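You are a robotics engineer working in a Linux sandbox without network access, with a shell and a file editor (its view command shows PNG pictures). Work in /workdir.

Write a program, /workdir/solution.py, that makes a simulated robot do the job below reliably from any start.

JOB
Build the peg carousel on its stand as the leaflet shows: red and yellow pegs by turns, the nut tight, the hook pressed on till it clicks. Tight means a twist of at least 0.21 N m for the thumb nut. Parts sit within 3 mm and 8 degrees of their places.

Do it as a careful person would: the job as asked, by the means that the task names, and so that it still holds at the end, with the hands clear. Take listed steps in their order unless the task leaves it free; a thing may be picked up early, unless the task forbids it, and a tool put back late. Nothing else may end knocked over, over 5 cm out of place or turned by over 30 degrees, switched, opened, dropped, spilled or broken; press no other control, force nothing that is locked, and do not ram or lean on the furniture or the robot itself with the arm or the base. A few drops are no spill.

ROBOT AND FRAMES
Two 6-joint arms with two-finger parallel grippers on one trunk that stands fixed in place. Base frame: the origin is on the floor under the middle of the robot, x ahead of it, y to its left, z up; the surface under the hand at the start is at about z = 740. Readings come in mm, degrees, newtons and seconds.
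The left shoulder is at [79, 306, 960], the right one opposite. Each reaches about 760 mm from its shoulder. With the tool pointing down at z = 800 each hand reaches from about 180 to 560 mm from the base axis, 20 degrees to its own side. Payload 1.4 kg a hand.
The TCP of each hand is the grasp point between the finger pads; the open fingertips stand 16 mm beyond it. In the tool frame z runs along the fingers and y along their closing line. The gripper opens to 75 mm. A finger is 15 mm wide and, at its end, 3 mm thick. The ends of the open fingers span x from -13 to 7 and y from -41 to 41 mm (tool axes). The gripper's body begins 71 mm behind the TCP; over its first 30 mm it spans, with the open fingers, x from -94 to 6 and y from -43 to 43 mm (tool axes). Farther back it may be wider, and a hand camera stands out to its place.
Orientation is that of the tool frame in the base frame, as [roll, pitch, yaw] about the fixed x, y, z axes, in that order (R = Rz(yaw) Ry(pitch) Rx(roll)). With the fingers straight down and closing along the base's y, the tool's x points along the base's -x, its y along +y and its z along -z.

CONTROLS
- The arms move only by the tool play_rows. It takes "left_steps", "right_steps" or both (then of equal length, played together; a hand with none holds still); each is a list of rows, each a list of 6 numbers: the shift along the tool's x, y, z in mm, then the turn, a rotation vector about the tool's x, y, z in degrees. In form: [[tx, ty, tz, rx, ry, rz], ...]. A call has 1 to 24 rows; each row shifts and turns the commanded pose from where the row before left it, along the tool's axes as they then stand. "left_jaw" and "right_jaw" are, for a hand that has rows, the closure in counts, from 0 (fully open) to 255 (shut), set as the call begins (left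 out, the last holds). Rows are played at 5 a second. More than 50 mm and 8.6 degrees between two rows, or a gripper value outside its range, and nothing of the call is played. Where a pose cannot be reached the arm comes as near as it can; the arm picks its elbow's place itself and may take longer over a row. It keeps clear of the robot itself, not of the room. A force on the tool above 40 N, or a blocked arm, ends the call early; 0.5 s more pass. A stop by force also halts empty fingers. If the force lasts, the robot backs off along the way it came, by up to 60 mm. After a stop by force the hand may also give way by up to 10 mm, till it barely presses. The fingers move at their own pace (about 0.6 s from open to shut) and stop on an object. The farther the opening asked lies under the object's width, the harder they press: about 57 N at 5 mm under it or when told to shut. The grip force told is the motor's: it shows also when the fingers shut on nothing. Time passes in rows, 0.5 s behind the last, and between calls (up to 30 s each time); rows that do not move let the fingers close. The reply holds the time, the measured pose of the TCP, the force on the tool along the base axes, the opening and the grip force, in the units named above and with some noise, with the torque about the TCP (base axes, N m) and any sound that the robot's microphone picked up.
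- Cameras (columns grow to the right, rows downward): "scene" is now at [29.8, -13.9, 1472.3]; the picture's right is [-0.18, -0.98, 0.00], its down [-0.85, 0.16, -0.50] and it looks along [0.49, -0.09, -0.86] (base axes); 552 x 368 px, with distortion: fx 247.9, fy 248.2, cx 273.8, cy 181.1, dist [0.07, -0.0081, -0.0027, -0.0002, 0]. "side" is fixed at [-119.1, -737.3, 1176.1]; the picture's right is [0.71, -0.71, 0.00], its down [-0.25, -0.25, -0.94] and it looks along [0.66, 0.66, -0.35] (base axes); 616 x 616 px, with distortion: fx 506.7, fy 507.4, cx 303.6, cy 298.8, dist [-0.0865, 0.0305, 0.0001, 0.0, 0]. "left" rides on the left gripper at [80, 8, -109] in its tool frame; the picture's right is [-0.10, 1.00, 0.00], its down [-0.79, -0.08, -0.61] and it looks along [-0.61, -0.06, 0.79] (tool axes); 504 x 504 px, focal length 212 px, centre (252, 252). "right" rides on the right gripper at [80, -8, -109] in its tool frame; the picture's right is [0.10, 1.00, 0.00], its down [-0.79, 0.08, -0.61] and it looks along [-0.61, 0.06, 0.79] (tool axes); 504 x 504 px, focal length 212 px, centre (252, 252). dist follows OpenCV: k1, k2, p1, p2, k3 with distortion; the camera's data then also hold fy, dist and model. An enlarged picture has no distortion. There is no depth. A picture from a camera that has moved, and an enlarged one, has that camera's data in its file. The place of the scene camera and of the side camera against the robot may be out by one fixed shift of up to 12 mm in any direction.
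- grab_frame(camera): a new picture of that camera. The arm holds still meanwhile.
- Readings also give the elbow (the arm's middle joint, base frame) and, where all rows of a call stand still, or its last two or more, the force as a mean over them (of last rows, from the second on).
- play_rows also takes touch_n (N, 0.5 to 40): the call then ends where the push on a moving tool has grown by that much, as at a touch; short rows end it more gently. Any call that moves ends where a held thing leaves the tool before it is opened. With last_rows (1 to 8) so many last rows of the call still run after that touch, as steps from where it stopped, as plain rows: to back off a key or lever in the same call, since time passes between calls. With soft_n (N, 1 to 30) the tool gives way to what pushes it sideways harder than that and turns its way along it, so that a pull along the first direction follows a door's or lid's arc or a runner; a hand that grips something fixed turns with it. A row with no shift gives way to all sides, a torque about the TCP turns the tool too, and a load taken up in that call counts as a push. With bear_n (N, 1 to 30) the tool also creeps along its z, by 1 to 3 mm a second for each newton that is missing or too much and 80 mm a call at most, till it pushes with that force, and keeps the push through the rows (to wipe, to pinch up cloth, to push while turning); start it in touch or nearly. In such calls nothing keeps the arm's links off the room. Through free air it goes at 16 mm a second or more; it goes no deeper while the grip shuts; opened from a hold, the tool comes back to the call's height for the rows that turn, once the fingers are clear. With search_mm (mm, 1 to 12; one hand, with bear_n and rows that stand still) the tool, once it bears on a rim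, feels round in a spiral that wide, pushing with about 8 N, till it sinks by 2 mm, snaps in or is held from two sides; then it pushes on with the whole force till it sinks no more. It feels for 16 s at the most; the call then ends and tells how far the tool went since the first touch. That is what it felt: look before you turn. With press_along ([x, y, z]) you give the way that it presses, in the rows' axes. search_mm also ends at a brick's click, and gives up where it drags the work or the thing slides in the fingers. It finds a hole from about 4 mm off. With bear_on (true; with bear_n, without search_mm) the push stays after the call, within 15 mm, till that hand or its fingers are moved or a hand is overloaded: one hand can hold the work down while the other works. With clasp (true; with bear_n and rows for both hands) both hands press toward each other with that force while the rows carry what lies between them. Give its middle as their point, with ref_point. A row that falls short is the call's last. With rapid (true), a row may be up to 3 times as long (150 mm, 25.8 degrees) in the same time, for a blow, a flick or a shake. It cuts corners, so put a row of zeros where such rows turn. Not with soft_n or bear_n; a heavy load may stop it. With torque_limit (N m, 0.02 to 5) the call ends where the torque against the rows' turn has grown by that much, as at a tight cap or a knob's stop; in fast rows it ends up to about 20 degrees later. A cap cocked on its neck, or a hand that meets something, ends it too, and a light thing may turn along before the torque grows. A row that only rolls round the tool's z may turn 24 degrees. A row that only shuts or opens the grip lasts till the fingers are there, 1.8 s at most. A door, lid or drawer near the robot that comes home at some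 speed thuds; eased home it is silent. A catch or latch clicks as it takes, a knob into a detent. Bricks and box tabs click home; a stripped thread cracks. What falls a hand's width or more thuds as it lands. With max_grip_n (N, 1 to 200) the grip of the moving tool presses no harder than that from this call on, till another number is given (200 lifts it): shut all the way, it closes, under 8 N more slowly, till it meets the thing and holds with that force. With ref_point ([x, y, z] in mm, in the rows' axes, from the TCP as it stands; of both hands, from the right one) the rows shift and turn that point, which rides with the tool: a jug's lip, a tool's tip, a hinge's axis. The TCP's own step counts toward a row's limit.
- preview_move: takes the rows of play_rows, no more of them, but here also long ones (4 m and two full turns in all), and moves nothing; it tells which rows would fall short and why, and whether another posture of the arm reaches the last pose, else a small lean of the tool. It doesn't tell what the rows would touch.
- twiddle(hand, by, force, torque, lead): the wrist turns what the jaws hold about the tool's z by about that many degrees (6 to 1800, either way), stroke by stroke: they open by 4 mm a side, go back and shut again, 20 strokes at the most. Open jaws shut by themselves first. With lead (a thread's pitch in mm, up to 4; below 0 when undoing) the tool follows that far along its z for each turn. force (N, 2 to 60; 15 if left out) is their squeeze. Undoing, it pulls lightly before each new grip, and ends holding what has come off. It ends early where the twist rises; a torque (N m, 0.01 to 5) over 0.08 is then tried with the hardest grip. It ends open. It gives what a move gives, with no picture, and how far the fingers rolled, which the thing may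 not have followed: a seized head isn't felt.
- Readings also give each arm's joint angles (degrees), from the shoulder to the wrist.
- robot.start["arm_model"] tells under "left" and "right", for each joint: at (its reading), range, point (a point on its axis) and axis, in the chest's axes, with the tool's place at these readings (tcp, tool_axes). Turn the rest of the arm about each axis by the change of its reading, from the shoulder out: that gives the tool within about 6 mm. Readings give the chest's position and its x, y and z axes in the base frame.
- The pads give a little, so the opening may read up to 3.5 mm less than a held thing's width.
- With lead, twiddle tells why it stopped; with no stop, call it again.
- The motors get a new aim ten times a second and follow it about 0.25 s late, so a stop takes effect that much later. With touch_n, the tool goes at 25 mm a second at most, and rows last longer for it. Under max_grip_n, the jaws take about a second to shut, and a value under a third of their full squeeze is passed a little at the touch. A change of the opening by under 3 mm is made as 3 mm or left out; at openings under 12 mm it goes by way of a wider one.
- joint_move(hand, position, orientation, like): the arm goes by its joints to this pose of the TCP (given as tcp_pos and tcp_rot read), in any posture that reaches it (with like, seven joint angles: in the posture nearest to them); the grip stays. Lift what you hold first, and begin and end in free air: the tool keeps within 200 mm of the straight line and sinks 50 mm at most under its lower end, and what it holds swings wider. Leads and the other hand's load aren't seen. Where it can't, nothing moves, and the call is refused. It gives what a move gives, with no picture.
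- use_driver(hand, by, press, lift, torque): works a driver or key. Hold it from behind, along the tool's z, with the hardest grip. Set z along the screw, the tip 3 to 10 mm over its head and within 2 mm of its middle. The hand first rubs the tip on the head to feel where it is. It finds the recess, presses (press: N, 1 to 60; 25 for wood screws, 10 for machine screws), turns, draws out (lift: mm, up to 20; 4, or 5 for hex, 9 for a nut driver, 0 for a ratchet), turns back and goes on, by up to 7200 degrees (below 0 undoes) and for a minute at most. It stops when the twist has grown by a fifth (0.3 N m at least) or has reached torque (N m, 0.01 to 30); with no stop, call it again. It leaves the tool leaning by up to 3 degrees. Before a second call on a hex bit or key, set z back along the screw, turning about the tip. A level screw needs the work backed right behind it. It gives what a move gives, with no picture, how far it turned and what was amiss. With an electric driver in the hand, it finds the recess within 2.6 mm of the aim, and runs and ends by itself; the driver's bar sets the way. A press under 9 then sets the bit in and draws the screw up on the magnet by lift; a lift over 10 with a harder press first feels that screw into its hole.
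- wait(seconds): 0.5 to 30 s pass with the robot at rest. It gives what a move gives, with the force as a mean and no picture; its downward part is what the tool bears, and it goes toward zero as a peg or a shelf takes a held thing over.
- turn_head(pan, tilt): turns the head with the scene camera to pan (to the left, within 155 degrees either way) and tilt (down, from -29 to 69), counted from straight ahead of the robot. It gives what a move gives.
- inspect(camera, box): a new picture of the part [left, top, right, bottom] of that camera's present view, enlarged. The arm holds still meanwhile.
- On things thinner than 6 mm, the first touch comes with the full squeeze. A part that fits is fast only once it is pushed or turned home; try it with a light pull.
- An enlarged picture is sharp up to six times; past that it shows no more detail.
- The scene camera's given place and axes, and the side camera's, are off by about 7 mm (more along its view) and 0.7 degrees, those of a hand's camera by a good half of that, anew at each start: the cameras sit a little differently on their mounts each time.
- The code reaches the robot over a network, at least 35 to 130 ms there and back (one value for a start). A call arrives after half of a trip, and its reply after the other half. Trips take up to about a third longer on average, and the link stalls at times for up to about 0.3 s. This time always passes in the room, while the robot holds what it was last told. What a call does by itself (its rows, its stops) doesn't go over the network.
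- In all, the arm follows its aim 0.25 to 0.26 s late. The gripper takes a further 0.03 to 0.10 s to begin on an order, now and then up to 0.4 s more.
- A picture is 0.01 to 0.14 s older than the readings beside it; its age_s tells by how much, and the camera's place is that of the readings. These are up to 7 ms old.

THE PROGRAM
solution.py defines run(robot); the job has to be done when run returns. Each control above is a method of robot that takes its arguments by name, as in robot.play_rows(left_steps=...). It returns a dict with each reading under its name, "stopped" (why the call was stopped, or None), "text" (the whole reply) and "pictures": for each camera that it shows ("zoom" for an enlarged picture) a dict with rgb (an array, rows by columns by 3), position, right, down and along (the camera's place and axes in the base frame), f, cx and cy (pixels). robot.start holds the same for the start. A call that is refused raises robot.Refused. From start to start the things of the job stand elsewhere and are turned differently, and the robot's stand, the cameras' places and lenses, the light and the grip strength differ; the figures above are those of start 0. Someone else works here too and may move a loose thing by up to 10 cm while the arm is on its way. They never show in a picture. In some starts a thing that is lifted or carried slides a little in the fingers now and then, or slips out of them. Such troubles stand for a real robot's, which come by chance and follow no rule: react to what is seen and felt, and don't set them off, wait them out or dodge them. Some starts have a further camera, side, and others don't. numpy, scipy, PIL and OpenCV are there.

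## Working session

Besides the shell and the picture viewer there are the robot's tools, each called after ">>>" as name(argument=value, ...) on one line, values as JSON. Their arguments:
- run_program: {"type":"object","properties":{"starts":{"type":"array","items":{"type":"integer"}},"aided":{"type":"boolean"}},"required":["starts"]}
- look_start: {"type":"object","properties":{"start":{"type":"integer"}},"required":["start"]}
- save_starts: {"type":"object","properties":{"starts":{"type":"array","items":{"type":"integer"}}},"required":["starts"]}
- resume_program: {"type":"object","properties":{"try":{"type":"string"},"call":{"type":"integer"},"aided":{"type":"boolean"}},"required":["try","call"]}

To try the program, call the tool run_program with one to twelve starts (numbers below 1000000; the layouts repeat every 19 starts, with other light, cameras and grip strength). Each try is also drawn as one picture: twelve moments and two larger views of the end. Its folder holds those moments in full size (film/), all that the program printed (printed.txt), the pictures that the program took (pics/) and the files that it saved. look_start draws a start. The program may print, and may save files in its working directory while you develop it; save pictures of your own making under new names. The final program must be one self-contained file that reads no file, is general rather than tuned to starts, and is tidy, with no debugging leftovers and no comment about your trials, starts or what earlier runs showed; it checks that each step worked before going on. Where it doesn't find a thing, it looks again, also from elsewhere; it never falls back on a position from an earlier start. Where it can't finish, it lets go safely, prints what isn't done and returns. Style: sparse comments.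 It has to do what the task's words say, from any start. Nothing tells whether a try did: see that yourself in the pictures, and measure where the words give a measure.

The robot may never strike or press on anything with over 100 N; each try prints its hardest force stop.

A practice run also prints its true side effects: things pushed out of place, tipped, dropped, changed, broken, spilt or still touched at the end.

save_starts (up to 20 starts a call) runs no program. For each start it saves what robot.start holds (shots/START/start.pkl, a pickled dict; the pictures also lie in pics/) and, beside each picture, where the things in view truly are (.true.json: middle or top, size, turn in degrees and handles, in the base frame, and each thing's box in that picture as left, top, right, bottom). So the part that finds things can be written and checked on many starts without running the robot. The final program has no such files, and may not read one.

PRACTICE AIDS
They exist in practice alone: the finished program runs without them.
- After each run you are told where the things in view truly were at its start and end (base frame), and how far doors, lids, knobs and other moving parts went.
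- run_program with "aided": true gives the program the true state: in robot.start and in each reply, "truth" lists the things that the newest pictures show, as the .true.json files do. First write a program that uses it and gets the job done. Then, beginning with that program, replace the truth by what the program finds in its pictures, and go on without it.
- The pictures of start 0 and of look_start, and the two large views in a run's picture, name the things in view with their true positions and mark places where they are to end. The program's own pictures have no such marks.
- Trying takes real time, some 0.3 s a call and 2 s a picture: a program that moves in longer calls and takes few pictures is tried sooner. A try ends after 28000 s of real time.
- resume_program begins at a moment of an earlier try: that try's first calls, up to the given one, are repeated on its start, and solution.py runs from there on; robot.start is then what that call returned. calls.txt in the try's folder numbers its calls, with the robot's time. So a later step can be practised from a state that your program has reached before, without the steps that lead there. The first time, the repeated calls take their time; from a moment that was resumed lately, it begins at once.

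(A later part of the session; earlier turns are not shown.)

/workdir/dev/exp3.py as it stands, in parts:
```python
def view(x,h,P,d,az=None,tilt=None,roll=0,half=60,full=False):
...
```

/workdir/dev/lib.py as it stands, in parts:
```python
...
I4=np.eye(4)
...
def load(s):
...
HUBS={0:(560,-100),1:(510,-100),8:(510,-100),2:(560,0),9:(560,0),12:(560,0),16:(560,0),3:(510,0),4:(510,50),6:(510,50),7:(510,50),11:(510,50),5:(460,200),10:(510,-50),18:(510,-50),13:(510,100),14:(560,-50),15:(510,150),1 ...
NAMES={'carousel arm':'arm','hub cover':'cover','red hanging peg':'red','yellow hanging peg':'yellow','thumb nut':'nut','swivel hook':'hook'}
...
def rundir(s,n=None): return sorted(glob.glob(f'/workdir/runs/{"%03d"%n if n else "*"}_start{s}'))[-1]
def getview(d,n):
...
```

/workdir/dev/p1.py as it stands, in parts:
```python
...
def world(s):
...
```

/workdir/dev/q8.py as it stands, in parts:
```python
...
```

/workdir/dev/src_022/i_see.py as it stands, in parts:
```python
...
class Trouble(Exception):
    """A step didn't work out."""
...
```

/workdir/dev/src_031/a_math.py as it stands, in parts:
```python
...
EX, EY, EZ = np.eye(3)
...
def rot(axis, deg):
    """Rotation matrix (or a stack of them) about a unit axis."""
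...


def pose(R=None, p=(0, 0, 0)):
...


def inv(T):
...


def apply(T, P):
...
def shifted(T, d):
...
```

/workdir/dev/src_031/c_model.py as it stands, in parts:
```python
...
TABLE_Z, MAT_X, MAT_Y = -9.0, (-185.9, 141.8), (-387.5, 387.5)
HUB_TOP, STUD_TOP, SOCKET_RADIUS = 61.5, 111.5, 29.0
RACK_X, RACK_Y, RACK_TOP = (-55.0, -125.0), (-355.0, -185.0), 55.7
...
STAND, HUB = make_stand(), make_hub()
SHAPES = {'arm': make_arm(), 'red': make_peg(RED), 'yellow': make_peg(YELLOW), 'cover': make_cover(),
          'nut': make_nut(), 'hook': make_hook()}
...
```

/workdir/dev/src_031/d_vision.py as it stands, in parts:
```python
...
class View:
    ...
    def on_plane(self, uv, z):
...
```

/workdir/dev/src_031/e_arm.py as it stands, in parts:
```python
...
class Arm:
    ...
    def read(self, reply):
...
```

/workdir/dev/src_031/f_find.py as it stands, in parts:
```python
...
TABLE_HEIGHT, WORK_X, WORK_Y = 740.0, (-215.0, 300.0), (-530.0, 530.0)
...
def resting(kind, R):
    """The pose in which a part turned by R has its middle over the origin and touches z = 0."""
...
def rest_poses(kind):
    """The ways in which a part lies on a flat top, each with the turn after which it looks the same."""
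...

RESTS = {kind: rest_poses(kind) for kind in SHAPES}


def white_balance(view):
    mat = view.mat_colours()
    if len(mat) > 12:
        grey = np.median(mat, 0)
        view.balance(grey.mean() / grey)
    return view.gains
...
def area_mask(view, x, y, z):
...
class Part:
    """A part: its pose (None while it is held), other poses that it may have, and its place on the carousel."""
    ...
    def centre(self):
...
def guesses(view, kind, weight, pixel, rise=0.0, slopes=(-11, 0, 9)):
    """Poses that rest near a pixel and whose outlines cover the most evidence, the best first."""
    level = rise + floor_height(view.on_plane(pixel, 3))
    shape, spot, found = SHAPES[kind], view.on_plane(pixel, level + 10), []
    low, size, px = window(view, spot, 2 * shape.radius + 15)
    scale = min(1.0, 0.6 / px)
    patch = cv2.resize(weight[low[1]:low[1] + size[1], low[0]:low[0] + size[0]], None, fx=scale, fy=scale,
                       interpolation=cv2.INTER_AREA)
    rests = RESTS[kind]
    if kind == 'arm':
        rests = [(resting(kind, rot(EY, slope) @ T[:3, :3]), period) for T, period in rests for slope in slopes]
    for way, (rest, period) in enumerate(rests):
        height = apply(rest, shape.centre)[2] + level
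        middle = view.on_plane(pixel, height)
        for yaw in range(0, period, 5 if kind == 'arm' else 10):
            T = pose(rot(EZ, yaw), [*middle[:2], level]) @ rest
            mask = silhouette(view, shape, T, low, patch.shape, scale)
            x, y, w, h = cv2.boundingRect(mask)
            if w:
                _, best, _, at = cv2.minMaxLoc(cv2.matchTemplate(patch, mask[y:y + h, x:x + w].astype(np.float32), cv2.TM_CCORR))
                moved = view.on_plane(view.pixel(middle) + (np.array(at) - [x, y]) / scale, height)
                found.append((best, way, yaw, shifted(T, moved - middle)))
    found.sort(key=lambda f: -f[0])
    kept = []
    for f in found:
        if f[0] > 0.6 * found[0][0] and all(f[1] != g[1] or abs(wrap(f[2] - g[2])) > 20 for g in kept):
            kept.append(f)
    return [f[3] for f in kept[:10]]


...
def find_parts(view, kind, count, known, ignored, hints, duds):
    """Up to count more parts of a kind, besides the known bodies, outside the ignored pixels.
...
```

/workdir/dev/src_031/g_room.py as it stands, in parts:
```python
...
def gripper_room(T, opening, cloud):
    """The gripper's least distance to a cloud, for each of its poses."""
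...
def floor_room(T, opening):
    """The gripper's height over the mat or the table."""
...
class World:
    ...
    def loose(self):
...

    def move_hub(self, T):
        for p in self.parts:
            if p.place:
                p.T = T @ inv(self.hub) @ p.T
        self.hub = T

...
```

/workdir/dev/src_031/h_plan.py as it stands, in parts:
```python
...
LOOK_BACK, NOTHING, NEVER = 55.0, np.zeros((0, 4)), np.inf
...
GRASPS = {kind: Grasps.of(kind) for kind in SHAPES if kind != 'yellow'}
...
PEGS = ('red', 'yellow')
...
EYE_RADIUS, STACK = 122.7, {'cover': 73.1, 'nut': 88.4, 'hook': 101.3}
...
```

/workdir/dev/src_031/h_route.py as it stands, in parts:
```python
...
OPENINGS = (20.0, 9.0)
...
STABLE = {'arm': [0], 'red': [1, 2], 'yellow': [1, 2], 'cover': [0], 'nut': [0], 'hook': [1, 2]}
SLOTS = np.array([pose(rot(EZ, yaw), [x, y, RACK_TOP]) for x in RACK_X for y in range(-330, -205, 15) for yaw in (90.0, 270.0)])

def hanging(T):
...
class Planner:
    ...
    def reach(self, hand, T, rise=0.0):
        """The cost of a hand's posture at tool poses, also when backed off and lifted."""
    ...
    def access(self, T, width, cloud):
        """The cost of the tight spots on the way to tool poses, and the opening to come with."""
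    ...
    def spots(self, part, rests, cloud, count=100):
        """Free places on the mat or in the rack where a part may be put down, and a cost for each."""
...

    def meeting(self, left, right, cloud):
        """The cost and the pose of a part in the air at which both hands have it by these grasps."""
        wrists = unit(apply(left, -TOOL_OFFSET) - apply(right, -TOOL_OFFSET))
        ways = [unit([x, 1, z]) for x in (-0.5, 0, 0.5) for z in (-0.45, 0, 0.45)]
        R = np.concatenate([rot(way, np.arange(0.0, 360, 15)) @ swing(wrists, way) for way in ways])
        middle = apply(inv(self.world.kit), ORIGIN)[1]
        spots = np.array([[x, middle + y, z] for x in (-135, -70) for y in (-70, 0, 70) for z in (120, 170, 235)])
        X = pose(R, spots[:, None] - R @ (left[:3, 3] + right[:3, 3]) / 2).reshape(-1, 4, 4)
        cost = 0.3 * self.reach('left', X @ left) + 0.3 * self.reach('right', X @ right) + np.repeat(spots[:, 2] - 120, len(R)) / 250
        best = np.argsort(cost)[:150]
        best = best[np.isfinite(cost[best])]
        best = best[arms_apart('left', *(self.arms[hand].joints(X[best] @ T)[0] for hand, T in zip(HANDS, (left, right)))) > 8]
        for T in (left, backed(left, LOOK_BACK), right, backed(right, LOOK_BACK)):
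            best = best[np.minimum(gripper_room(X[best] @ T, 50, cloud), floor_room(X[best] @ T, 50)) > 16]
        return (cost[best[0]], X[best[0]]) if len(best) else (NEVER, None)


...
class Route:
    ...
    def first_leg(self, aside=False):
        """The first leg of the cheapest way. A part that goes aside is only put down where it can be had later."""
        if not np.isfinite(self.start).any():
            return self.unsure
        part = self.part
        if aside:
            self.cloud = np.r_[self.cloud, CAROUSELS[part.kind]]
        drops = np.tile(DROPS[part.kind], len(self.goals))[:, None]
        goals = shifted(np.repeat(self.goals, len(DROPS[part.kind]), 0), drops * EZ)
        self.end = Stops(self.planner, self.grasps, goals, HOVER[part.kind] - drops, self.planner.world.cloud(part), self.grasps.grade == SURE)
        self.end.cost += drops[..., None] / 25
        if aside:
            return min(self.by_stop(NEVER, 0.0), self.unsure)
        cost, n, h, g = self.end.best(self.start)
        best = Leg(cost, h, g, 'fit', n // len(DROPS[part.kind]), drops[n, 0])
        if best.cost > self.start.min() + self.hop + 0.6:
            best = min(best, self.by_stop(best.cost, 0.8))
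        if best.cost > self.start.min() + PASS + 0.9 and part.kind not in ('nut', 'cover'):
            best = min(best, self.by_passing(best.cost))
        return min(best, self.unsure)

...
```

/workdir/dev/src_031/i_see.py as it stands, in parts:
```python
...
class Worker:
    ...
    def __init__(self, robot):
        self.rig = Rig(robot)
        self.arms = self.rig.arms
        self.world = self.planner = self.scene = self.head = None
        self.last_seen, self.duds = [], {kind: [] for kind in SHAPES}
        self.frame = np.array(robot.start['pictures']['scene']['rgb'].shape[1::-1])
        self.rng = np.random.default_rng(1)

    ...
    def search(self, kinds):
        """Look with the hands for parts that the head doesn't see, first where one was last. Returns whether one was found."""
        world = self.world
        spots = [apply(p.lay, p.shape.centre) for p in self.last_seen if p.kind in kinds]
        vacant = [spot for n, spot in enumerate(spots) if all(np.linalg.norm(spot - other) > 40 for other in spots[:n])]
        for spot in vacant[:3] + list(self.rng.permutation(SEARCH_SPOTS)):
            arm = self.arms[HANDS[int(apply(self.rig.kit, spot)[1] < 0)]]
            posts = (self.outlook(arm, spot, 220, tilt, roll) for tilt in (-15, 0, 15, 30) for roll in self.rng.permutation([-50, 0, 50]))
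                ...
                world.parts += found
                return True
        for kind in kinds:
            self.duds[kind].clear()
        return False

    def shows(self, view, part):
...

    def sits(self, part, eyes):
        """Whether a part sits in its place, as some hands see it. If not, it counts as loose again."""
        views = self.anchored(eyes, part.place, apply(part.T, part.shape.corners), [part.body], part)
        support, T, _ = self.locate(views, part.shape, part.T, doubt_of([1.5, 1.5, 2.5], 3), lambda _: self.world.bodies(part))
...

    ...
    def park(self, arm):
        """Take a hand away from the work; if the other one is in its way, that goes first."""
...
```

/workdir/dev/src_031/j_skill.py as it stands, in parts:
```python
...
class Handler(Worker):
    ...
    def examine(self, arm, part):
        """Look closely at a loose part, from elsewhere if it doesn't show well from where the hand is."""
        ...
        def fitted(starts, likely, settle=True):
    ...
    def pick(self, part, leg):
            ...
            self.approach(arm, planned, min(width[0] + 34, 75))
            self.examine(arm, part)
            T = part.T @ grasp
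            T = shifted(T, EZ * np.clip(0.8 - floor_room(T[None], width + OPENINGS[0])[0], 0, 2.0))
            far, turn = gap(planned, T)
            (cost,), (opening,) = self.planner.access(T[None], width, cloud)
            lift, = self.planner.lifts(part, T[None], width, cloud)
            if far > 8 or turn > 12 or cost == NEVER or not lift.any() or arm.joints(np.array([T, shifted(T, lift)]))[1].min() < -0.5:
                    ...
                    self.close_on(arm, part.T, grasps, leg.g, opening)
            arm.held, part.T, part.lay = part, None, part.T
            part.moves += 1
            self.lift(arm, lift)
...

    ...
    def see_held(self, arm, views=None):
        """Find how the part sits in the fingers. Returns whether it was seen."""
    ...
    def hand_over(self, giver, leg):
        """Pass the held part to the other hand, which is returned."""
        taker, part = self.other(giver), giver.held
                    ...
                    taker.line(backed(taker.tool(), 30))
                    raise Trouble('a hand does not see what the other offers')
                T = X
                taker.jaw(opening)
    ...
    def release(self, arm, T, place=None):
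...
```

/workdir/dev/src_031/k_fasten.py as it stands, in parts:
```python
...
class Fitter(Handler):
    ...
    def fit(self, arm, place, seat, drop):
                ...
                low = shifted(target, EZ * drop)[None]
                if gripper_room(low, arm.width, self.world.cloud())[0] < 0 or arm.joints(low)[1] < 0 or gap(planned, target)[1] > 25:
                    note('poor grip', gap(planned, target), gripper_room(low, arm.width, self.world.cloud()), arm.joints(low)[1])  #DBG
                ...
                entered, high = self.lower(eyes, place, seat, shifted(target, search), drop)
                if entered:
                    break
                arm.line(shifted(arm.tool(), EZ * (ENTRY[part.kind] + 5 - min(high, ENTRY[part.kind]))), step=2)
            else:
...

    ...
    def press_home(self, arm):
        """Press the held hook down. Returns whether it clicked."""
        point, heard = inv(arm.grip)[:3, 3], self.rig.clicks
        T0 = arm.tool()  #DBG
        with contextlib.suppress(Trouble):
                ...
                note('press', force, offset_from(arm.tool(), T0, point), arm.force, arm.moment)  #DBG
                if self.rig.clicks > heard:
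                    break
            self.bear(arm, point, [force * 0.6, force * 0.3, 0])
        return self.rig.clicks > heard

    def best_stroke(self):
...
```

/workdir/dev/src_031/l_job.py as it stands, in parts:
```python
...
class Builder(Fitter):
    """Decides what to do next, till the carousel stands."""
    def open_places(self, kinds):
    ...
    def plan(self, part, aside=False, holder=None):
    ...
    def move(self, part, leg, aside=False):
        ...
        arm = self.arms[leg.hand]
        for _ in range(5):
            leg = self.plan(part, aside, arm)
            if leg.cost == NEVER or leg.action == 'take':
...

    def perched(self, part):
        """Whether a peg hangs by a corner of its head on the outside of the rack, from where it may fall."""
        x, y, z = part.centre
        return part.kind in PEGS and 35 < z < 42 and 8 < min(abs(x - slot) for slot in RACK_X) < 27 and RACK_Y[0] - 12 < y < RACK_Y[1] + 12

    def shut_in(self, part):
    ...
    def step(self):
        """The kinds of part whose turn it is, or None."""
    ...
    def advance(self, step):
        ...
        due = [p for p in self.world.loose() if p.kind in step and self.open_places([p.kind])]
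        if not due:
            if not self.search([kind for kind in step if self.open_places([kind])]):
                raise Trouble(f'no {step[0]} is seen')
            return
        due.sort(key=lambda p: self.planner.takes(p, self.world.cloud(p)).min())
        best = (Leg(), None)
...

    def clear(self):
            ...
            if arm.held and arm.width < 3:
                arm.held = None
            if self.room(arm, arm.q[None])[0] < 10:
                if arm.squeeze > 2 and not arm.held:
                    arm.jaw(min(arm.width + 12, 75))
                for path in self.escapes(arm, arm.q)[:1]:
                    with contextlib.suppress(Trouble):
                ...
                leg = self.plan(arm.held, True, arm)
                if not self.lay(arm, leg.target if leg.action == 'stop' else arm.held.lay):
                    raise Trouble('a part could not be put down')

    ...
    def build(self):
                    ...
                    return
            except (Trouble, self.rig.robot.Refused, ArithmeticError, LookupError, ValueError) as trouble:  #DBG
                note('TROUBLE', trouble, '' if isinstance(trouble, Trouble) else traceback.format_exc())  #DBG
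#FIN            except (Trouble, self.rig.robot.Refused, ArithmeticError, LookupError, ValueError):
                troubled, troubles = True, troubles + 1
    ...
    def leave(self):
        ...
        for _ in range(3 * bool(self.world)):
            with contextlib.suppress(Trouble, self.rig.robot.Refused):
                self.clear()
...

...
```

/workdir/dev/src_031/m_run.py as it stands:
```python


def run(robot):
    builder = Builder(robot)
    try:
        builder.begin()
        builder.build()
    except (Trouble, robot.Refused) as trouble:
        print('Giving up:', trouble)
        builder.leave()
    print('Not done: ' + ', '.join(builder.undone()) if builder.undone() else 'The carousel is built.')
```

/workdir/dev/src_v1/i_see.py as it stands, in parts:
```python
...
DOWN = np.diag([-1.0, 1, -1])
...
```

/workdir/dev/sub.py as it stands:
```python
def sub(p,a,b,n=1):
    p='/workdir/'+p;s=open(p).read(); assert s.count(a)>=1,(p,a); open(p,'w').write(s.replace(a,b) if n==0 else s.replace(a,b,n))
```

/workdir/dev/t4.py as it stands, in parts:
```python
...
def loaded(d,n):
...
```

View /workdir/pics/m.png

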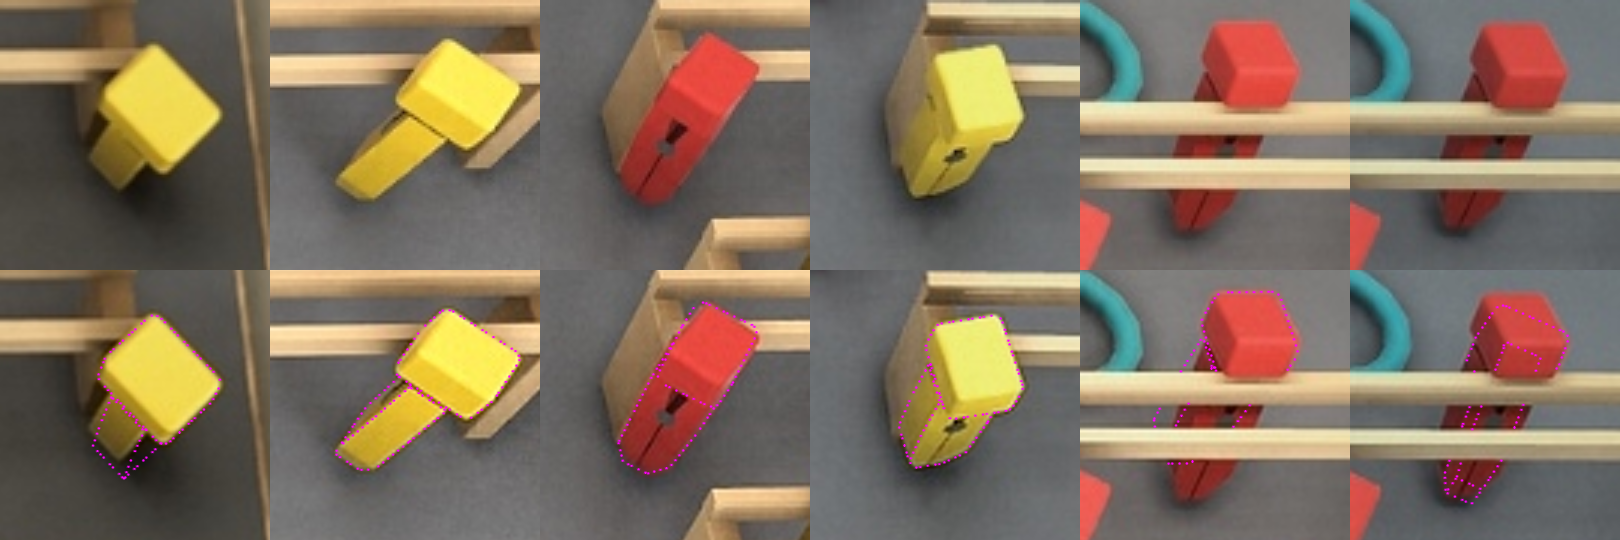

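```bash
cd /workdir; export OMP_NUM_THREADS=1; cp -r src dev/src_031b; cat > /tmp/e1.py <<'EOF'
exec(open('/workdir/dev/sub.py').read())
sub('src/f_find.py','''RESTS = {kind: rest_poses(kind) for kind in SHAPES}
''','''RESTS = {kind: rest_poses(kind) for kind in SHAPES}
# A peg may also hang askew on the rack, by a corner of its head.
DANGLES = [pose(rot(EY, lean) @ rot(EZ, np.arange(0.0, 180, 10)), EZ * RACK_TOP) for lean in (-13, -6, 6, 13)]


def by_rack(point, reach):
    return min(abs(point[0] - x) for x in RACK_X) < reach and RACK_Y[0] + 15 - reach < point[1] < RACK_Y[1] - 15 + reach
''')
sub('src/f_find.py','''    for way, (rest, period) in enumerate(rests):
        height = apply(rest, shape.centre)[2] + level
        middle = view.on_plane(pixel, height)
        for yaw in range(0, period, 5 if kind == 'arm' else 10):
            T = pose(rot(EZ, yaw), [*middle[:2], level]) @ rest
            mask''','''    step = 5 if kind == 'arm' else 10
    ways = [pose(rot(EZ, np.arange(0.0, period, step)), EZ * level) @ rest for rest, period in rests]
    for way, poses in enumerate(ways + DANGLES * (kind in PEGS and by_rack(view.on_plane(pixel, 37), 45))):
        height = apply(poses[0], shape.centre)[2]
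        middle = view.on_plane(pixel, height)
        for yaw, T in zip(itertools.count(0, step), shifted(poses, middle * [1, 1, 0])):
            mask''')
EOF
python3 /tmp/e1.py; cat > dev/q10.py <<'EOF'
exec(open('/workdir/dev/lib.py').read())
import time
ds=[d for n in (29,30,31) for d in sorted(glob.glob(f'/workdir/runs/{n:03d}_start*')) if os.path.exists(d+'/v001.pkl')]
ds=ds[int(sys.argv[1])::2]
for d in ds:
    s=int(d.split('start')[1]);L=s%19
    try: v,b=getview(d,1)
    except Exception as e: print(d,e);continue
    if v.f<900: continue
    tr=json.load(open(f'/workdir/shots/{L}/pics/000_scene.true.json'))['things']
    known=[(STAND,I4),(HUB,I4)]+[x for x in b if x[0] in (SHAPES['cover'],SHAPES['hook'])]
    ign=~area_mask(v,WORK_X,WORK_Y,(TABLE_Z,40));out=[];t=time.process_time()
    for kind in PEGS:
        f=find_parts(v,kind,3,known,ign,[],[]);known+=[p.body for p in f]
        C=np.array([np.array(x['centre'])-[*HUBS[L],749] for x in tr if NAMES.get(x['name'])==kind])
        old=np.array([apply(x[1],x[0].centre) for x in b if x[0] is SHAPES[kind]])
        for c in C:
            e=min([np.linalg.norm(p.centre-c) for p in f]);eo=np.linalg.norm(old-c,axis=1).min()
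            p=min(f,key=lambda p:np.linalg.norm(p.centre-c))
            per=Builder.perched(None,p)
            if e>3.5 or eo>3.5 or per or 34<c[2]<42 and min(abs(c[0]-x) for x in RACK_X)>6: out.append(f'{kind} {c.round()} got {p.centre.round()} e {e:.1f} old {eo:.1f} {"P"*int(per)} sup {p.seen[1]:.2f}')
    print(os.path.basename(d),'L',L,'%.0fs'%(time.process_time()-t),*out,sep=' | ',flush=True)
EOF
(python3 dev/q10.py 0 > /tmp/a0.txt 2>&1 &  python3 dev/q10.py 1 > /tmp/a1.txt 2>&1; wait); cat /tmp/a0.txt /tmp/a1.txt | sort -k4,4n | cut -c1-330
```

```text
                                       ~~~~~~~~^~~~~~~~~~~~~~~~~~~~~~~~~~~~~~~~~~~~~~~~~~~~~~~~~~~~~~~~~~
                                       ~~~~~~~~^~~~~~~~~~~~~~~~~~~~~~~~~~~~~~~~~~~~~~~~~~~~~~~~~~~~~~~~~~
    f=find_parts(v,kind,3,known,ign,[],[]);known+=[p.body for p in f]
    f=find_parts(v,kind,3,known,ign,[],[]);known+=[p.body for p in f]
    for way, poses in enumerate(ways + DANGLES * (kind in PEGS and by_rack(view.on_plane(pixel, 37), 45))):
    for way, poses in enumerate(ways + DANGLES * (kind in PEGS and by_rack(view.on_plane(pixel, 37), 45))):
    starts = guesses(view, kind, weight, pixel)
    starts = guesses(view, kind, weight, pixel)
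Traceback (most recent call last):
Traceback (most recent call last):
TypeError: can't multiply sequence by non-int of type 'numpy.bool'
TypeError: can't multiply sequence by non-int of type 'numpy.bool'
  File "/workdir/dev/q10.py", line 14, in <module>
  File "/workdir/dev/q10.py", line 14, in <module>
  File "/workdir/src/f_find.py", line 204, in guesses
  File "/workdir/src/f_find.py", line 204, in guesses
  File "/workdir/src/f_find.py", line 315, in find_parts
  File "/workdir/src/f_find.py", line 315, in find_parts
```

```bash
cd /workdir; export OMP_NUM_THREADS=1; python3 - <<'EOF'
exec(open('/workdir/dev/sub.py').read())
sub('src/f_find.py','''    for way, poses in enumerate(ways + DANGLES * (kind in PEGS and by_rack(view.on_plane(pixel, 37), 45))):
''','''    if kind in PEGS and by_rack(view.on_plane(pixel, 37), 45):
        ways += DANGLES
    for way, poses in enumerate(ways):
''')
EOF
(python3 dev/q10.py 0 > /tmp/a0.txt 2>&1 &  python3 dev/q10.py 1 > /tmp/a1.txt 2>&1; wait); cat /tmp/a0.txt /tmp/a1.txt | sort -k3,3n | cut -c1-330
```

```text
029_start0 | L | 0 | 4s | red [ -76. -190.   37.] got [ -76. -190.   37.] e 0.6 old 0.6 P sup 0.94 | yellow [-145. -314.   37.] got [-145. -314.   37.] e 0.4 old 1.3 P sup 0.93
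029_start10 | L | 10 | 4s
029_start11 | L | 11 | 4s | yellow [-127. -274.    8.] got [-127. -273.   12.] e 3.7 old 3.8  sup 0.93
029_start12 | L | 12 | 4s
029_start13 | L | 13 | 4s | red [ -43. -310.    8.] got [ -44. -307.   14.] e 6.8 old 6.4  sup 0.61
029_start17 | L | 17 | 4s | red [ -79. -224.    8.] got [ -79. -224.   12.] e 3.6 old 3.8  sup 0.95 | yellow [-144. -356.   37.] got [-144. -356.   36.] e 1.2 old 2.2 P sup 0.96
029_start3 | L | 3 | 4s | yellow [-142. -191.   38.] got [-142. -191.   37.] e 1.2 old 1.2 P sup 0.86
029_start4 | L | 4 | 4s | yellow [-110. -234.   37.] got [-108. -234.   37.] e 1.7 old 1.4 P sup 0.93
029_start6 | L | 6 | 4s
029_start7 | L | 7 | 4s
029_start8 | L | 8 | 4s | red [ -42. -266.   37.] got [ -41. -267.   36.] e 1.8 old 3.9 P sup 0.86
029_start9 | L | 9 | 4s | red [ -75. -189.   38.] got [ -75. -189.   38.] e 0.5 old 0.3 P sup 0.93
030_start20 | L | 1 | 4s
030_start21 | L | 2 | 4s | red [ -28. -389.   32.] got [ -22. -394.   24.] e 11.5 old 11.6  sup 0.93
030_start23 | L | 4 | 4s | yellow [-110. -234.   37.] got [-109. -234.   37.] e 1.5 old 1.5 P sup 0.93
030_start24 | L | 5 | 4s
030_start26 | L | 7 | 4s
030_start27 | L | 8 | 4s | red [ -42. -266.   37.] got [ -46. -263.   43.] e 8.4 old 32.5  sup 0.87
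030_start28 | L | 9 | 4s | red [ -75. -189.   38.] got [ -75. -189.   37.] e 0.9 old 0.7 P sup 0.94
030_start30 | L | 11 | 4s | yellow [-127. -274.    8.] got [-127. -273.   11.] e 3.4 old 3.8  sup 0.91
030_start33 | L | 14 | 4s
030_start34 | L | 15 | 4s
030_start35 | L | 16 | 4s
030_start37 | L | 18 | 4s
031_start38 | L | 0 | 4s | red [ -76. -190.   37.] got [ -76. -190.   37.] e 0.4 old 1.0 P sup 0.96 | yellow [-145. -314.   37.] got [-145. -314.   37.] e 0.3 old 0.6 P sup 0.93
031_start41 | L | 3 | 4s | yellow [-142. -191.   38.] got [-142. -191.   37.] e 1.0 old 1.0 P sup 0.87
031_start43 | L | 5 | 4s
031_start44 | L | 6 | 4s
031_start45 | L | 7 | 4s
031_start46 | L | 8 | 4s | red [ -42. -266.   37.] got [ -41. -267.   36.] e 1.3 old 10.0 P sup 0.90
031_start48 | L | 10 | 4s
031_start50 | L | 12 | 4s
031_start51 | L | 13 | 4s | red [ -43. -310.    8.] got [ -45. -307.   14.] e 6.6 old 6.6  sup 0.55
031_start52 | L | 14 | 4s
031_start55 | L | 17 | 4s | red [ -79. -224.    8.] got [ -81. -226.   12.] e 4.7 old 4.7  sup 0.95 | yellow [-144. -356.   37.] got [-143. -359.   33.] e 5.4 old 6.2  sup 0.97
031_start56 | L | 18 | 4s | red [ -70. -388.   32.] got [ -65. -394.   23.] e 12.2 old 0.4  sup 0.91
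```

```bash
cd /workdir; export OMP_NUM_THREADS=1; cat > /tmp/e2.py <<'EOF'
exec(open('/workdir/dev/sub.py').read())
sub('src/l_job.py','''        x, y, z = part.centre
        return part.kind in PEGS and 35 < z < 42 and 8 < min(abs(x - slot) for slot in RACK_X) < 27 and RACK_Y[0] - 12 < y < RACK_Y[1] + 12
''','''        x, _, z = part.centre
        return part.kind in PEGS and 29 < z < 46 and by_rack(part.centre, 27) and min(abs(x - slot) for slot in RACK_X) > 8
''')
# parts that the stud holds
sub('src/i_see.py','''    def sits(self, part, eyes):
        """Whether a part sits in its place, as some hands see it. If not, it counts as loose again."""
''','''    def caught(self, kind, T):
        """Whether the stud has hold of a part at a pose, so that lifting it would take the carousel along."""
        x, y, z = apply(inv(self.world.hub), T[:3, 3])
        return np.hypot(x, y) < 6 and (kind == 'nut' or kind == 'hook' and self.rig.clicks > 0) and -4 < z - STACK[kind] < 13

    def sits(self, part, eyes):
        """Whether a part sits in its place, as some hands see it. If not, it counts as loose again."""
''')
sub('src/i_see.py','''            return True
        part.place, part.fast = None, False
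''','''            return True
        if self.caught(part.kind, T) and (support > 0.5 or part.fast):
            return True
        part.place, part.fast = None, False
''')
sub('src/j_skill.py','''            self.examine(arm, part)
            T = part.T @ grasp
''','''            self.examine(arm, part)
            if self.caught(part.kind, part.T):
                part.place, part.fast = (part.kind, 0), part.kind == 'hook'
                return False
            T = part.T @ grasp
''')
sub('src/l_job.py','''                arm.held = None
            if self.room''','''                arm.held = None
            if arm.held and self.caught(arm.held.kind, arm.load()):
                arm.held.fast = arm.held.kind == 'hook'
                self.release(arm, arm.load(), (arm.held.kind, 0))
            if self.room''')
sub('src/k_fasten.py','''                if entered:
                    break
''','''                if entered or self.caught(part.kind, arm.load()):
                    break
''')
sub('src/k_fasten.py','''        point, heard = inv(arm.grip)[:3, 3], self.rig.clicks
''','''        point = inv(arm.grip)[:3, 3]
''')
sub('src/k_fasten.py','''                if self.rig.clicks > heard:
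''','''                if self.rig.clicks:
''')
sub('src/k_fasten.py','''        return self.rig.clicks > heard
''','''        return self.rig.clicks > 0
''')
# a hand-over that is tried again, and a way to put down whatever is held
sub('src/j_skill.py','''"""Pass the held part to the other hand, which is returned."""''','''"""Pass the held part to the other hand. Returns the hand that has it then."""''')
sub('src/j_skill.py','''                    raise Trouble('a hand does not see what the other offers')
''','''                    self.planner.failed[taker.hand].append(leg.target @ grasps.T[g])
                    self.park(taker)
                    self.see_held(giver)
                    return giver
''')
sub('src/l_job.py','for _ in range(5):\n            leg','for _ in range(7):\n            leg')
sub('src/l_job.py','''leg.target if leg.action == 'stop' else arm.held.lay):''','''leg.target if leg.action == 'stop' else self.planner.lowest(arm)):''')
sub('src/h_route.py','''    def meeting(self''','''    def lowest(self, arm):
        """Where a hand can let go of its part, whichever way up, with the least fall."""
        part, cloud = arm.held, self.world.cloud()
        rests = np.array([resting(part.kind, R @ arm.grip[:3, :3].T) for R in SLANTS])
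        rests = shifted(rests, np.maximum(0.5 - floor_room(rests @ arm.grip, arm.width + OPENINGS[1]), 0)[:, None] * EZ)
        T, cost = self.spots(part, rests, cloud, 500)
        cost += self.reach(arm.hand, T @ arm.grip, 30) + np.where(hanging(T), 0, apply(T, part.shape.centre)[:, 2] / 12)
        k = np.argsort(cost)[:120]
        cost = cost[k] + self.access(T[k] @ arm.grip, np.full(len(k), arm.width), cloud)[0]
        if not cost.min() < NEVER:
            raise Trouble(f'there is no place for a {part.kind}')
        return T[k[cost.argmin()]]

    def meeting(self''')
sub('src/h_route.py','''SLOTS = np.array''','''SLANTS = [rot(EY, tilt) @ DOWN @ rot(EZ, roll) for tilt in range(0, 76, 15) for roll in range(0, 360 if tilt else 1, 20)]
SLOTS = np.array''')
sub('src/l_job.py','''        if not due:
            if not self.search([kind for kind in step if self.open_places([kind])]):
                raise Trouble(f'no {step[0]} is seen')
''','''        if not due:
            missing = [kind for kind in step if self.open_places([kind])]
            if not self.search(missing):
                raise Trouble(f'a {missing[0]} part is not found')
''')
EOF
python3 /tmp/e2.py; python3 dev/q8.py
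```

```text
[-120.  -60.   26.  -87.  -87. -117.] [120. 115. 160.  87.  87. 117.] 29.0 61.5 111.5 {'arm': 10.4, 'red': 50.2, 'yellow': 50.2, 'cover': 38.400000000000006, 'nut': 23.099999999999994, 'hook': 10.200000000000003}
   r [51.1  0.  14.8] [ 0.69 -0.4  -0.61] -0.8 cost 0.8 0.8 shut [0.4] [ 1.62  4.67  6.   13.03 14.89] [ 1.62  4.67  6.   13.03 18.29]
   r [-1.6  0.  16.2] [ 0.61 -0.35 -0.71] -0.7 cost 1.0 0.6 shut [1.02] [1.25 3.95 4.02 6.14 6.01] [ 0.01  2.12  3.03 11.14 11.01]
   r [-2.9  0.  14.8] [ 0.69 -0.4  -0.61] -0.8 cost 0.8 0.5 shut [0.4] [1.07 2.15 3.83 6.1  6.01] [ 0.22  1.    1.07 10.9  11.01]
   r [56.6  0.   7.2] [ 0.69 -0.4  -0.61] -0.8 cost 0.3 0.9 shut [-0.96] [ 1.07 -1.38  3.    5.   12.68] [ 1.07 -1.38  3.    5.   16.05]
   r [ 6.4  0.  16.2] [ 0.61 -0.35 -0.71] -0.7 cost 0.9 0.7 shut [1.] [1.   6.03 7.54 6.31 6.02] [ 1.    5.25  6.6  11.31 11.02]
   r [54.5  0.  10.2] [ 0.69 -0.4  -0.61] -0.8 cost 0.3 0.8 shut [-0.98] [ 0.97  0.46  6.    7.53 13.51] [ 0.97  0.46  6.    7.53 16.77]
   r [ 5.1  0.  14.8] [ 0.69 -0.4  -0.61] -0.8 cost 0.7 0.5 shut [0.4] [0.4  4.77 6.09 6.22 6.01] [ 0.4   4.19  4.26 10.09 11.01]
   r [-0.3  0.  13.9] [ 0.61 -0.35 -0.71] -0.7 cost 0.5 0.6 shut [-0.1] [0.4  3.16 3.65 6.14 6.01] [ 0.04  2.14  2.02 11.14 11.01]
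   r [-1.3  0.  12.7] [ 0.69 -0.4  -0.61] -0.8 cost 0.4 0.5 shut [-0.28] [0.4  1.25 3.06 6.1  6.01] [-0.76  0.16  0.7   8.12 11.01]
   r [26.4  0.  16.2] [ 0.61 -0.35 -0.71] -0.7 cost 0.7 1.2 shut [0.] [ 0.    5.   10.87 10.39  9.9 ] [ 0.    5.   13.44 14.1  13.6 ]
```

```bash
cd /workdir; export OMP_NUM_THREADS=1; cat > /tmp/e3.py <<'EOF'
exec(open('/workdir/dev/sub.py').read())
sub('src/g_room.py','''    def move_hub(self, T):''','''    def fitting_cloud(self, part):
        """The cloud round a part that is being fitted. Fingertips may graze what an arm comes to lie on."""
        cloud = self.cloud(part)
        cloud[:, 3] -= (part.kind == 'arm') * (np.abs(cloud[:, 2] - HUB_TOP) < 4)
        return cloud

    def move_hub(self, T):''')
sub('src/h_route.py','''HOVER[part.kind] - drops, self.planner.world.cloud(part), self''','''HOVER[part.kind] - drops, self.planner.world.fitting_cloud(part), self''')
sub('src/k_fasten.py','''                if gripper_room(low, arm.width, self.world.cloud())[0] < 0 or''','''                if gripper_room(low, arm.width, self.world.fitting_cloud(part))[0] < 0 or''')
sub('src/j_skill.py','''            arm.held, part.T, part.lay = part, None, part.T
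''','''            arm.held, part.T, part.lay, self.rig.clicks = part, None, part.T, 0
''')
EOF
python3 /tmp/e3.py; cat > dev/q11.py <<'EOF'
exec(open('/workdir/dev/t4.py').read().split("if __name__")[0])
import time
w=loaded(rundir('52',31),107);P=w.planner
print([(p.kind,p.place) for p in w.world.parts if p.place], [a.held for a in w.arms.values()])
for p in w.world.loose():
    if p.kind=='arm':
        l=w.plan(p); print(l.g, GRASPS['arm'].T[l.g][:3,3])
EOF
python3 dev/q11.py; grep -n "TROUBLE" runs/031_start50/out.txt | head -3; ls runs/031_start50/state* | tr '\n' ' ' | sed 's/runs.031_start50.//g'
```

```text
[('arm', ('arm', 30))] [None, None]
plan arm [-61. 313.  11.]  left take 4.7 cpu 3.3
4413 [12.68  3.56 16.76]
plan arm [  2. 266.  15.]  left fit 4.6 cpu 4.4
6 [-1.58  0.   16.16]
plan arm [ 48. 266.  15.]  left take 5.0 cpu 0.6
4892 [34.29 -3.55 16.71]
plan arm [149. 223.   9.]  left take inf cpu 0.0
0 [-6.1   0.    6.35]
plan arm [  5. 126.   8.]  left fit 3.7 cpu 1.8
6 [-1.58  0.   16.16]
285:410 732s TROUBLE a hand does not see what the other offers  
289:412 740s TROUBLE a pose is out of reach  
292:412 740s TROUBLE a pose is out of reach  
state0035.pkl state0060.pkl state0106.pkl state0128.pkl state0187.pkl state0231.pkl state0263.pkl state0317.pkl state0366.pkl state0410.pkl state0412.pkl 
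```

```bash
cd /workdir; export OMP_NUM_THREADS=1; cat > dev/q12.py <<'EOF'
exec(open('/workdir/dev/t4.py').read().split("if __name__")[0])
import time
w=loaded(rundir('50',31),410);P=w.planner
arm=[a for a in w.arms.values() if a.held][0]
t=time.process_time();T=P.lowest(arm);print(arm.hand,T.round(2),(T@arm.grip).round(2),time.process_time()-t)
# any grasp of any kind
rng=np.random.default_rng(0)
for kind in SHAPES:
    out=[]
    for g in rng.permutation(len(GRASPS[kind]))[:12]:
        arm.held=Part(kind,None);arm.grip=GRASPS[kind].T[g];arm.width=GRASPS[kind].width[g]
        try: T=P.lowest(arm);out.append('%.0f'%apply(T,arm.held.shape.centre)[2]+'h'*int(hanging(T)))
        except Trouble: out.append('X')
    print(kind,out)
EOF
python3 dev/q12.py
```

```text
right [[ -0.47  -0.87  -0.13 -94.06]
 [ -0.85   0.48  -0.21 102.53]
 [  0.25   0.01  -0.97  13.55]
 [  0.     0.     0.     1.  ]] [[  -0.48   -0.87    0.13 -143.22]
 [  -0.84    0.5     0.22   17.11]
 [  -0.26   -0.     -0.97   29.99]
 [   0.      0.      0.      1.  ]] 0.8695137180000003
arm ['29', '44', '32', '34', '29', '23', '12', '18', '37', '39', '14', '19']
red ['46h', '20', '12', '40h', '42h', '15', '33', '32', '23', '46', '11', '32']
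yellow ['24', '46h', '38h', '26', '12', '15', '14', '33', '13', '30', '18', '32']
cover ['39', '15', '32', '44', '63h', '65h', '22', '35', '33', '30', '32', '30']
nut ['15', '15', '34', '21', '18', '19', '65h', '15', '15', '15', '15', '11']
hook ['22', '23', '16', '15', '20', '26', '26', '18', '23', '21', '29', '20']
```

```bash
cd /workdir; export OMP_NUM_THREADS=1; python3 - <<'EOF'
exec(open('/workdir/dev/sub.py').read())
sub('src/h_route.py','''self.spots(part, rests, cloud, 500)
        cost += self.reach(arm.hand, T @ arm.grip, 30) + np.where(hanging(T), 0, apply(T, part.shape.centre)[:, 2] / 12)
''','''self.spots(part, rests[~hanging(rests)], cloud, 500)
        cost += self.reach(arm.hand, T @ arm.grip, 30) + apply(T, part.shape.centre)[:, 2] / 12
''')
sub('src/m_run.py','except (Trouble, robot.Refused) as trouble:','except builder.mishaps as trouble:')
sub('src/l_job.py','''            except (Trouble, self.rig.robot.Refused, ArithmeticError, LookupError, ValueError) as trouble:  #DBG''','''            except self.mishaps as trouble:  #DBG''')
sub('src/l_job.py','''#FIN            except (Trouble, self.rig.robot.Refused, ArithmeticError, LookupError, ValueError):''','''#FIN            except self.mishaps:''')
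sub('src/l_job.py','contextlib.suppress(Trouble, self.rig.robot.Refused)','contextlib.suppress(*self.mishaps)',0)
sub('src/i_see.py','''        self.arms = self.rig.arms
''','''        self.arms, self.mishaps = self.rig.arms, (Trouble, robot.Refused, ArithmeticError, LookupError, ValueError, cv2.error)
''')
EOF
python3 dev/q12.py | tail -6; cat dev/xp.py dev/full.py dev/final.sh dev/mk.sh
```

```text
import pickle, traceback
np.set_printoptions(precision=2, suppress=True, linewidth=200)
_T0, LIMIT = time.time(), 9999
_LOG = {'f': None, 'n': 0, 'rig': None}


def note(*a, view=None, bodies=(), views=()):
    if _LOG['f'] is None:
        _LOG['f'] = open('out.txt', 'w')
    tag = ''
    for view in [view] * (view is not None) + list(views):
        _LOG['n'] += 1
        tag += ' [v%03d]' % _LOG['n']
        im = np.clip(view.rgb, 0, 255).astype(np.uint8)[..., ::-1].copy()
        names = {id(s): k for k, s in dict(SHAPES, STAND=STAND, HUB=HUB, PALM=PALM, F1=FINGERS[1], F0=FINGERS[-1], CAMERA=CAMERA).items()}
        pickle.dump(dict(jpg=cv2.imencode('.jpg', im, [1, 96])[1], f=view.f, c=view.c, T=view.T, gains=view.gains,
                         blind=[(names[id(s)], T) for s, T in view.blind], others=[(names[id(s)], T) for s, T in view.others],
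                         world=[(names[id(s)], T) for s, T in _LOG['w'].world.bodies()] if _LOG['w'].world else [], bodies=[(names[id(s)], T) for s, T in bodies]),
                    open('v%03d.pkl' % _LOG['n'], 'wb'))
    rig = _LOG['rig']
    print('%d %.0fs' % (rig.count, getattr(rig, 'last', {}).get('time_s', 0)) if rig else '', *a, tag, file=_LOG['f'], flush=True)


_call = Rig.call


def _counted(self, name, **k):
    _LOG['rig'] = self
    self.count = getattr(self, 'count', 0) + 1
    t0 = time.time()
    r = _call(self, name, **k)
    if 'c' not in _LOG:
        _LOG['c'] = open('calls.pkl', 'wb')
    pickle.dump(dict(n=self.count, name=name, k=k, t0=t0, t1=time.time(), aim={h: a.aim for h, a in self.arms.items()},
                     r={a: b for a, b in r.items() if a != 'pictures'}), _LOG['c'])
    _LOG['c'].flush()
    if 'left_tcp_pos' in r:
        self.last = r
    odd = [l for l in r.get('text', '').split('\n') if any(x in l.lower() for x in ('sound', 'click', 'thud', 'short', 'crack', 'hear'))]
    if r.get('stopped') or odd:
        note('!!', name, r.get('stopped'), odd)
    return r


Rig.call = _counted


def save_state(w):
    st = dict(kit=w.rig.kit, frame=w.frame, scene=(w.scene.T, w.scene.gains), hub=w.world.hub, clutter=[s.points for s in w.world.clutter[:-1]],
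              parts=[dict((k, v) for k, v in p.__dict__.items() if k != 'shape') for p in w.world.parts], count=w.rig.count, failed=w.planner.failed,
              reply={k: v for k, v in w.rig.last.items() if k != 'pictures'},
              extra={k: v for k, v in w.__dict__.items() if isinstance(v, (int, float, bool, str, set, np.ndarray))},
              duds=w.duds, last_seen=None,
              arms={h: dict(cal=a.cal.__dict__, held=w.world.parts.index(a.held) if a.held else None,
                            rest={k: v for k, v in a.__dict__.items() if k not in ('cal', 'held', 'rig')}) for h, a in w.arms.items()})
    pickle.dump(st, open('state%04d.pkl' % w.rig.count, 'wb'))
    note('STATE', w.rig.count, 'real %.0f' % (time.time() - _T0))
    if time.time() - _T0 > LIMIT:
        raise TimeoutError


def load_state(cls, robot, st):
    class Fake:
        start = dict(st['reply'], pictures={h: dict(right=EX, down=EY, along=EZ, position=ORIGIN, f=1, cx=1, cy=1, rgb=np.zeros((2, 2, 3))) for h in HANDS + ('scene',)})
    w = cls(Fake)
    w.rig.robot, w.rig.kit, w.frame, w.rig.count, w.rig.last = robot, st['kit'], st['frame'], st['count'], st['reply']
    w.__dict__.update(st['extra'])
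    w.scene = type('S', (), dict(T=st['scene'][0], gains=st['scene'][1]))
    w.world = World(st['kit'], [Solid(p, PLAIN) for p in st['clutter']])
    w.world.hub = st['hub']
    w.head = st['kit'] @ w.scene.T if w.head is None else w.head
    w.planner = Planner(w.arms, w.world)
    w.planner.failed, w.duds = st['failed'], st.get('duds', w.duds)
    _LOG['w'] = w
    for d in st['parts']:
        p = Part(d['kind'], STILL)
        p.__dict__.update(d)
        w.world.parts.append(p)
    for h, d in st['arms'].items():
        a = w.arms[h]
        a.__dict__.update(d['rest'])
        a.cal.__dict__.update(d['cal'])
        a.held = None if d['held'] is None else w.world.parts[d['held']]
    _LOG['rig'] = w.rig
    return w


def run(robot):
    global LIMIT
    LIMIT = @LIMIT@
    try:
        if 'STATE' in globals():
            w = load_state(Builder, robot, STATE)
        else:
            w = _LOG['w'] = Builder(robot)
            w.begin()
        w.build()
    except Exception:
        note(traceback.format_exc())
    note('UNDONE', w.undone())
    print('UNDONE', w.undone())
#!/bin/bash
cd /workdir; cat src/[a-m]_*.py | grep -v '#DBG$' | sed 's/^#FIN//' > solution.py; python3 -m py_compile solution.py; wc -l solution.py
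#!/bin/bash
# [LIMIT=s] mk.sh exp.py [state.pkl]: build solution.py from src + experiment
cd /workdir; cat src/[a-l]_*.py dev/xp.py $1 | sed "s/@LIMIT@/${LIMIT:-6000}/" > solution.py
if [ -n "$2" ]; then python3 -c "
import base64,sys
print('STATE = pickle.loads(__import__(\"base64\").b64decode(%r))' % base64.b64encode(open('$2','rb').read()))" >> solution.py; fi
python3 -m py_compile solution.pyTraceback (most recent call last):
  File "/workdir/dev/q12.py", line 3, in <module>
    w=loaded(rundir('50',31),410);P=w.planner
  File "<string>", line 6, in loaded
  File "<string>", line 67, in load_state
  File "/workdir/src/i_see.py", line 29, in __init__
    self.arms, self.mishaps = self.rig.arms, (Trouble, robot.Refused, ArithmeticError, LookupError, ValueError, cv2.error)
                                                       ^^^^^^^^^^^^^
AttributeError: type object 'Fake' has no attribute 'Refused'
```

```bash
cd /workdir; export OMP_NUM_THREADS=1; python3 - <<'EOF'
exec(open('/workdir/dev/sub.py').read())
sub('dev/xp.py','''    class Fake:
''','''    class Fake:
        Refused = robot.Refused if robot else Trouble
''')
EOF
python3 dev/q12.py | tail -6; LIMIT=7000 dev/mk.sh dev/full.py; cp -r src dev/src_032
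```

```text
arm ['29', '44', '32', '34', '29', '23', '12', '18', '37', '39', '14', '19']
red ['17', '12', '12', '14', '15', '15', '33', '32', '23', '46', '11', '32']
yellow ['24', '12', '32', '26', '12', '15', '14', '33', '13', '30', '18', '32']
cover ['39', '15', '32', '39', '41', '46', '22', '35', '33', '30', '32', '30']
nut ['15', '15', '34', '21', '18', '19', '15', '15', '15', '15', '15', '11']
hook ['22', '23', '16', '15', '20', '26', '26', '18', '23', '21', '29', '20']
```

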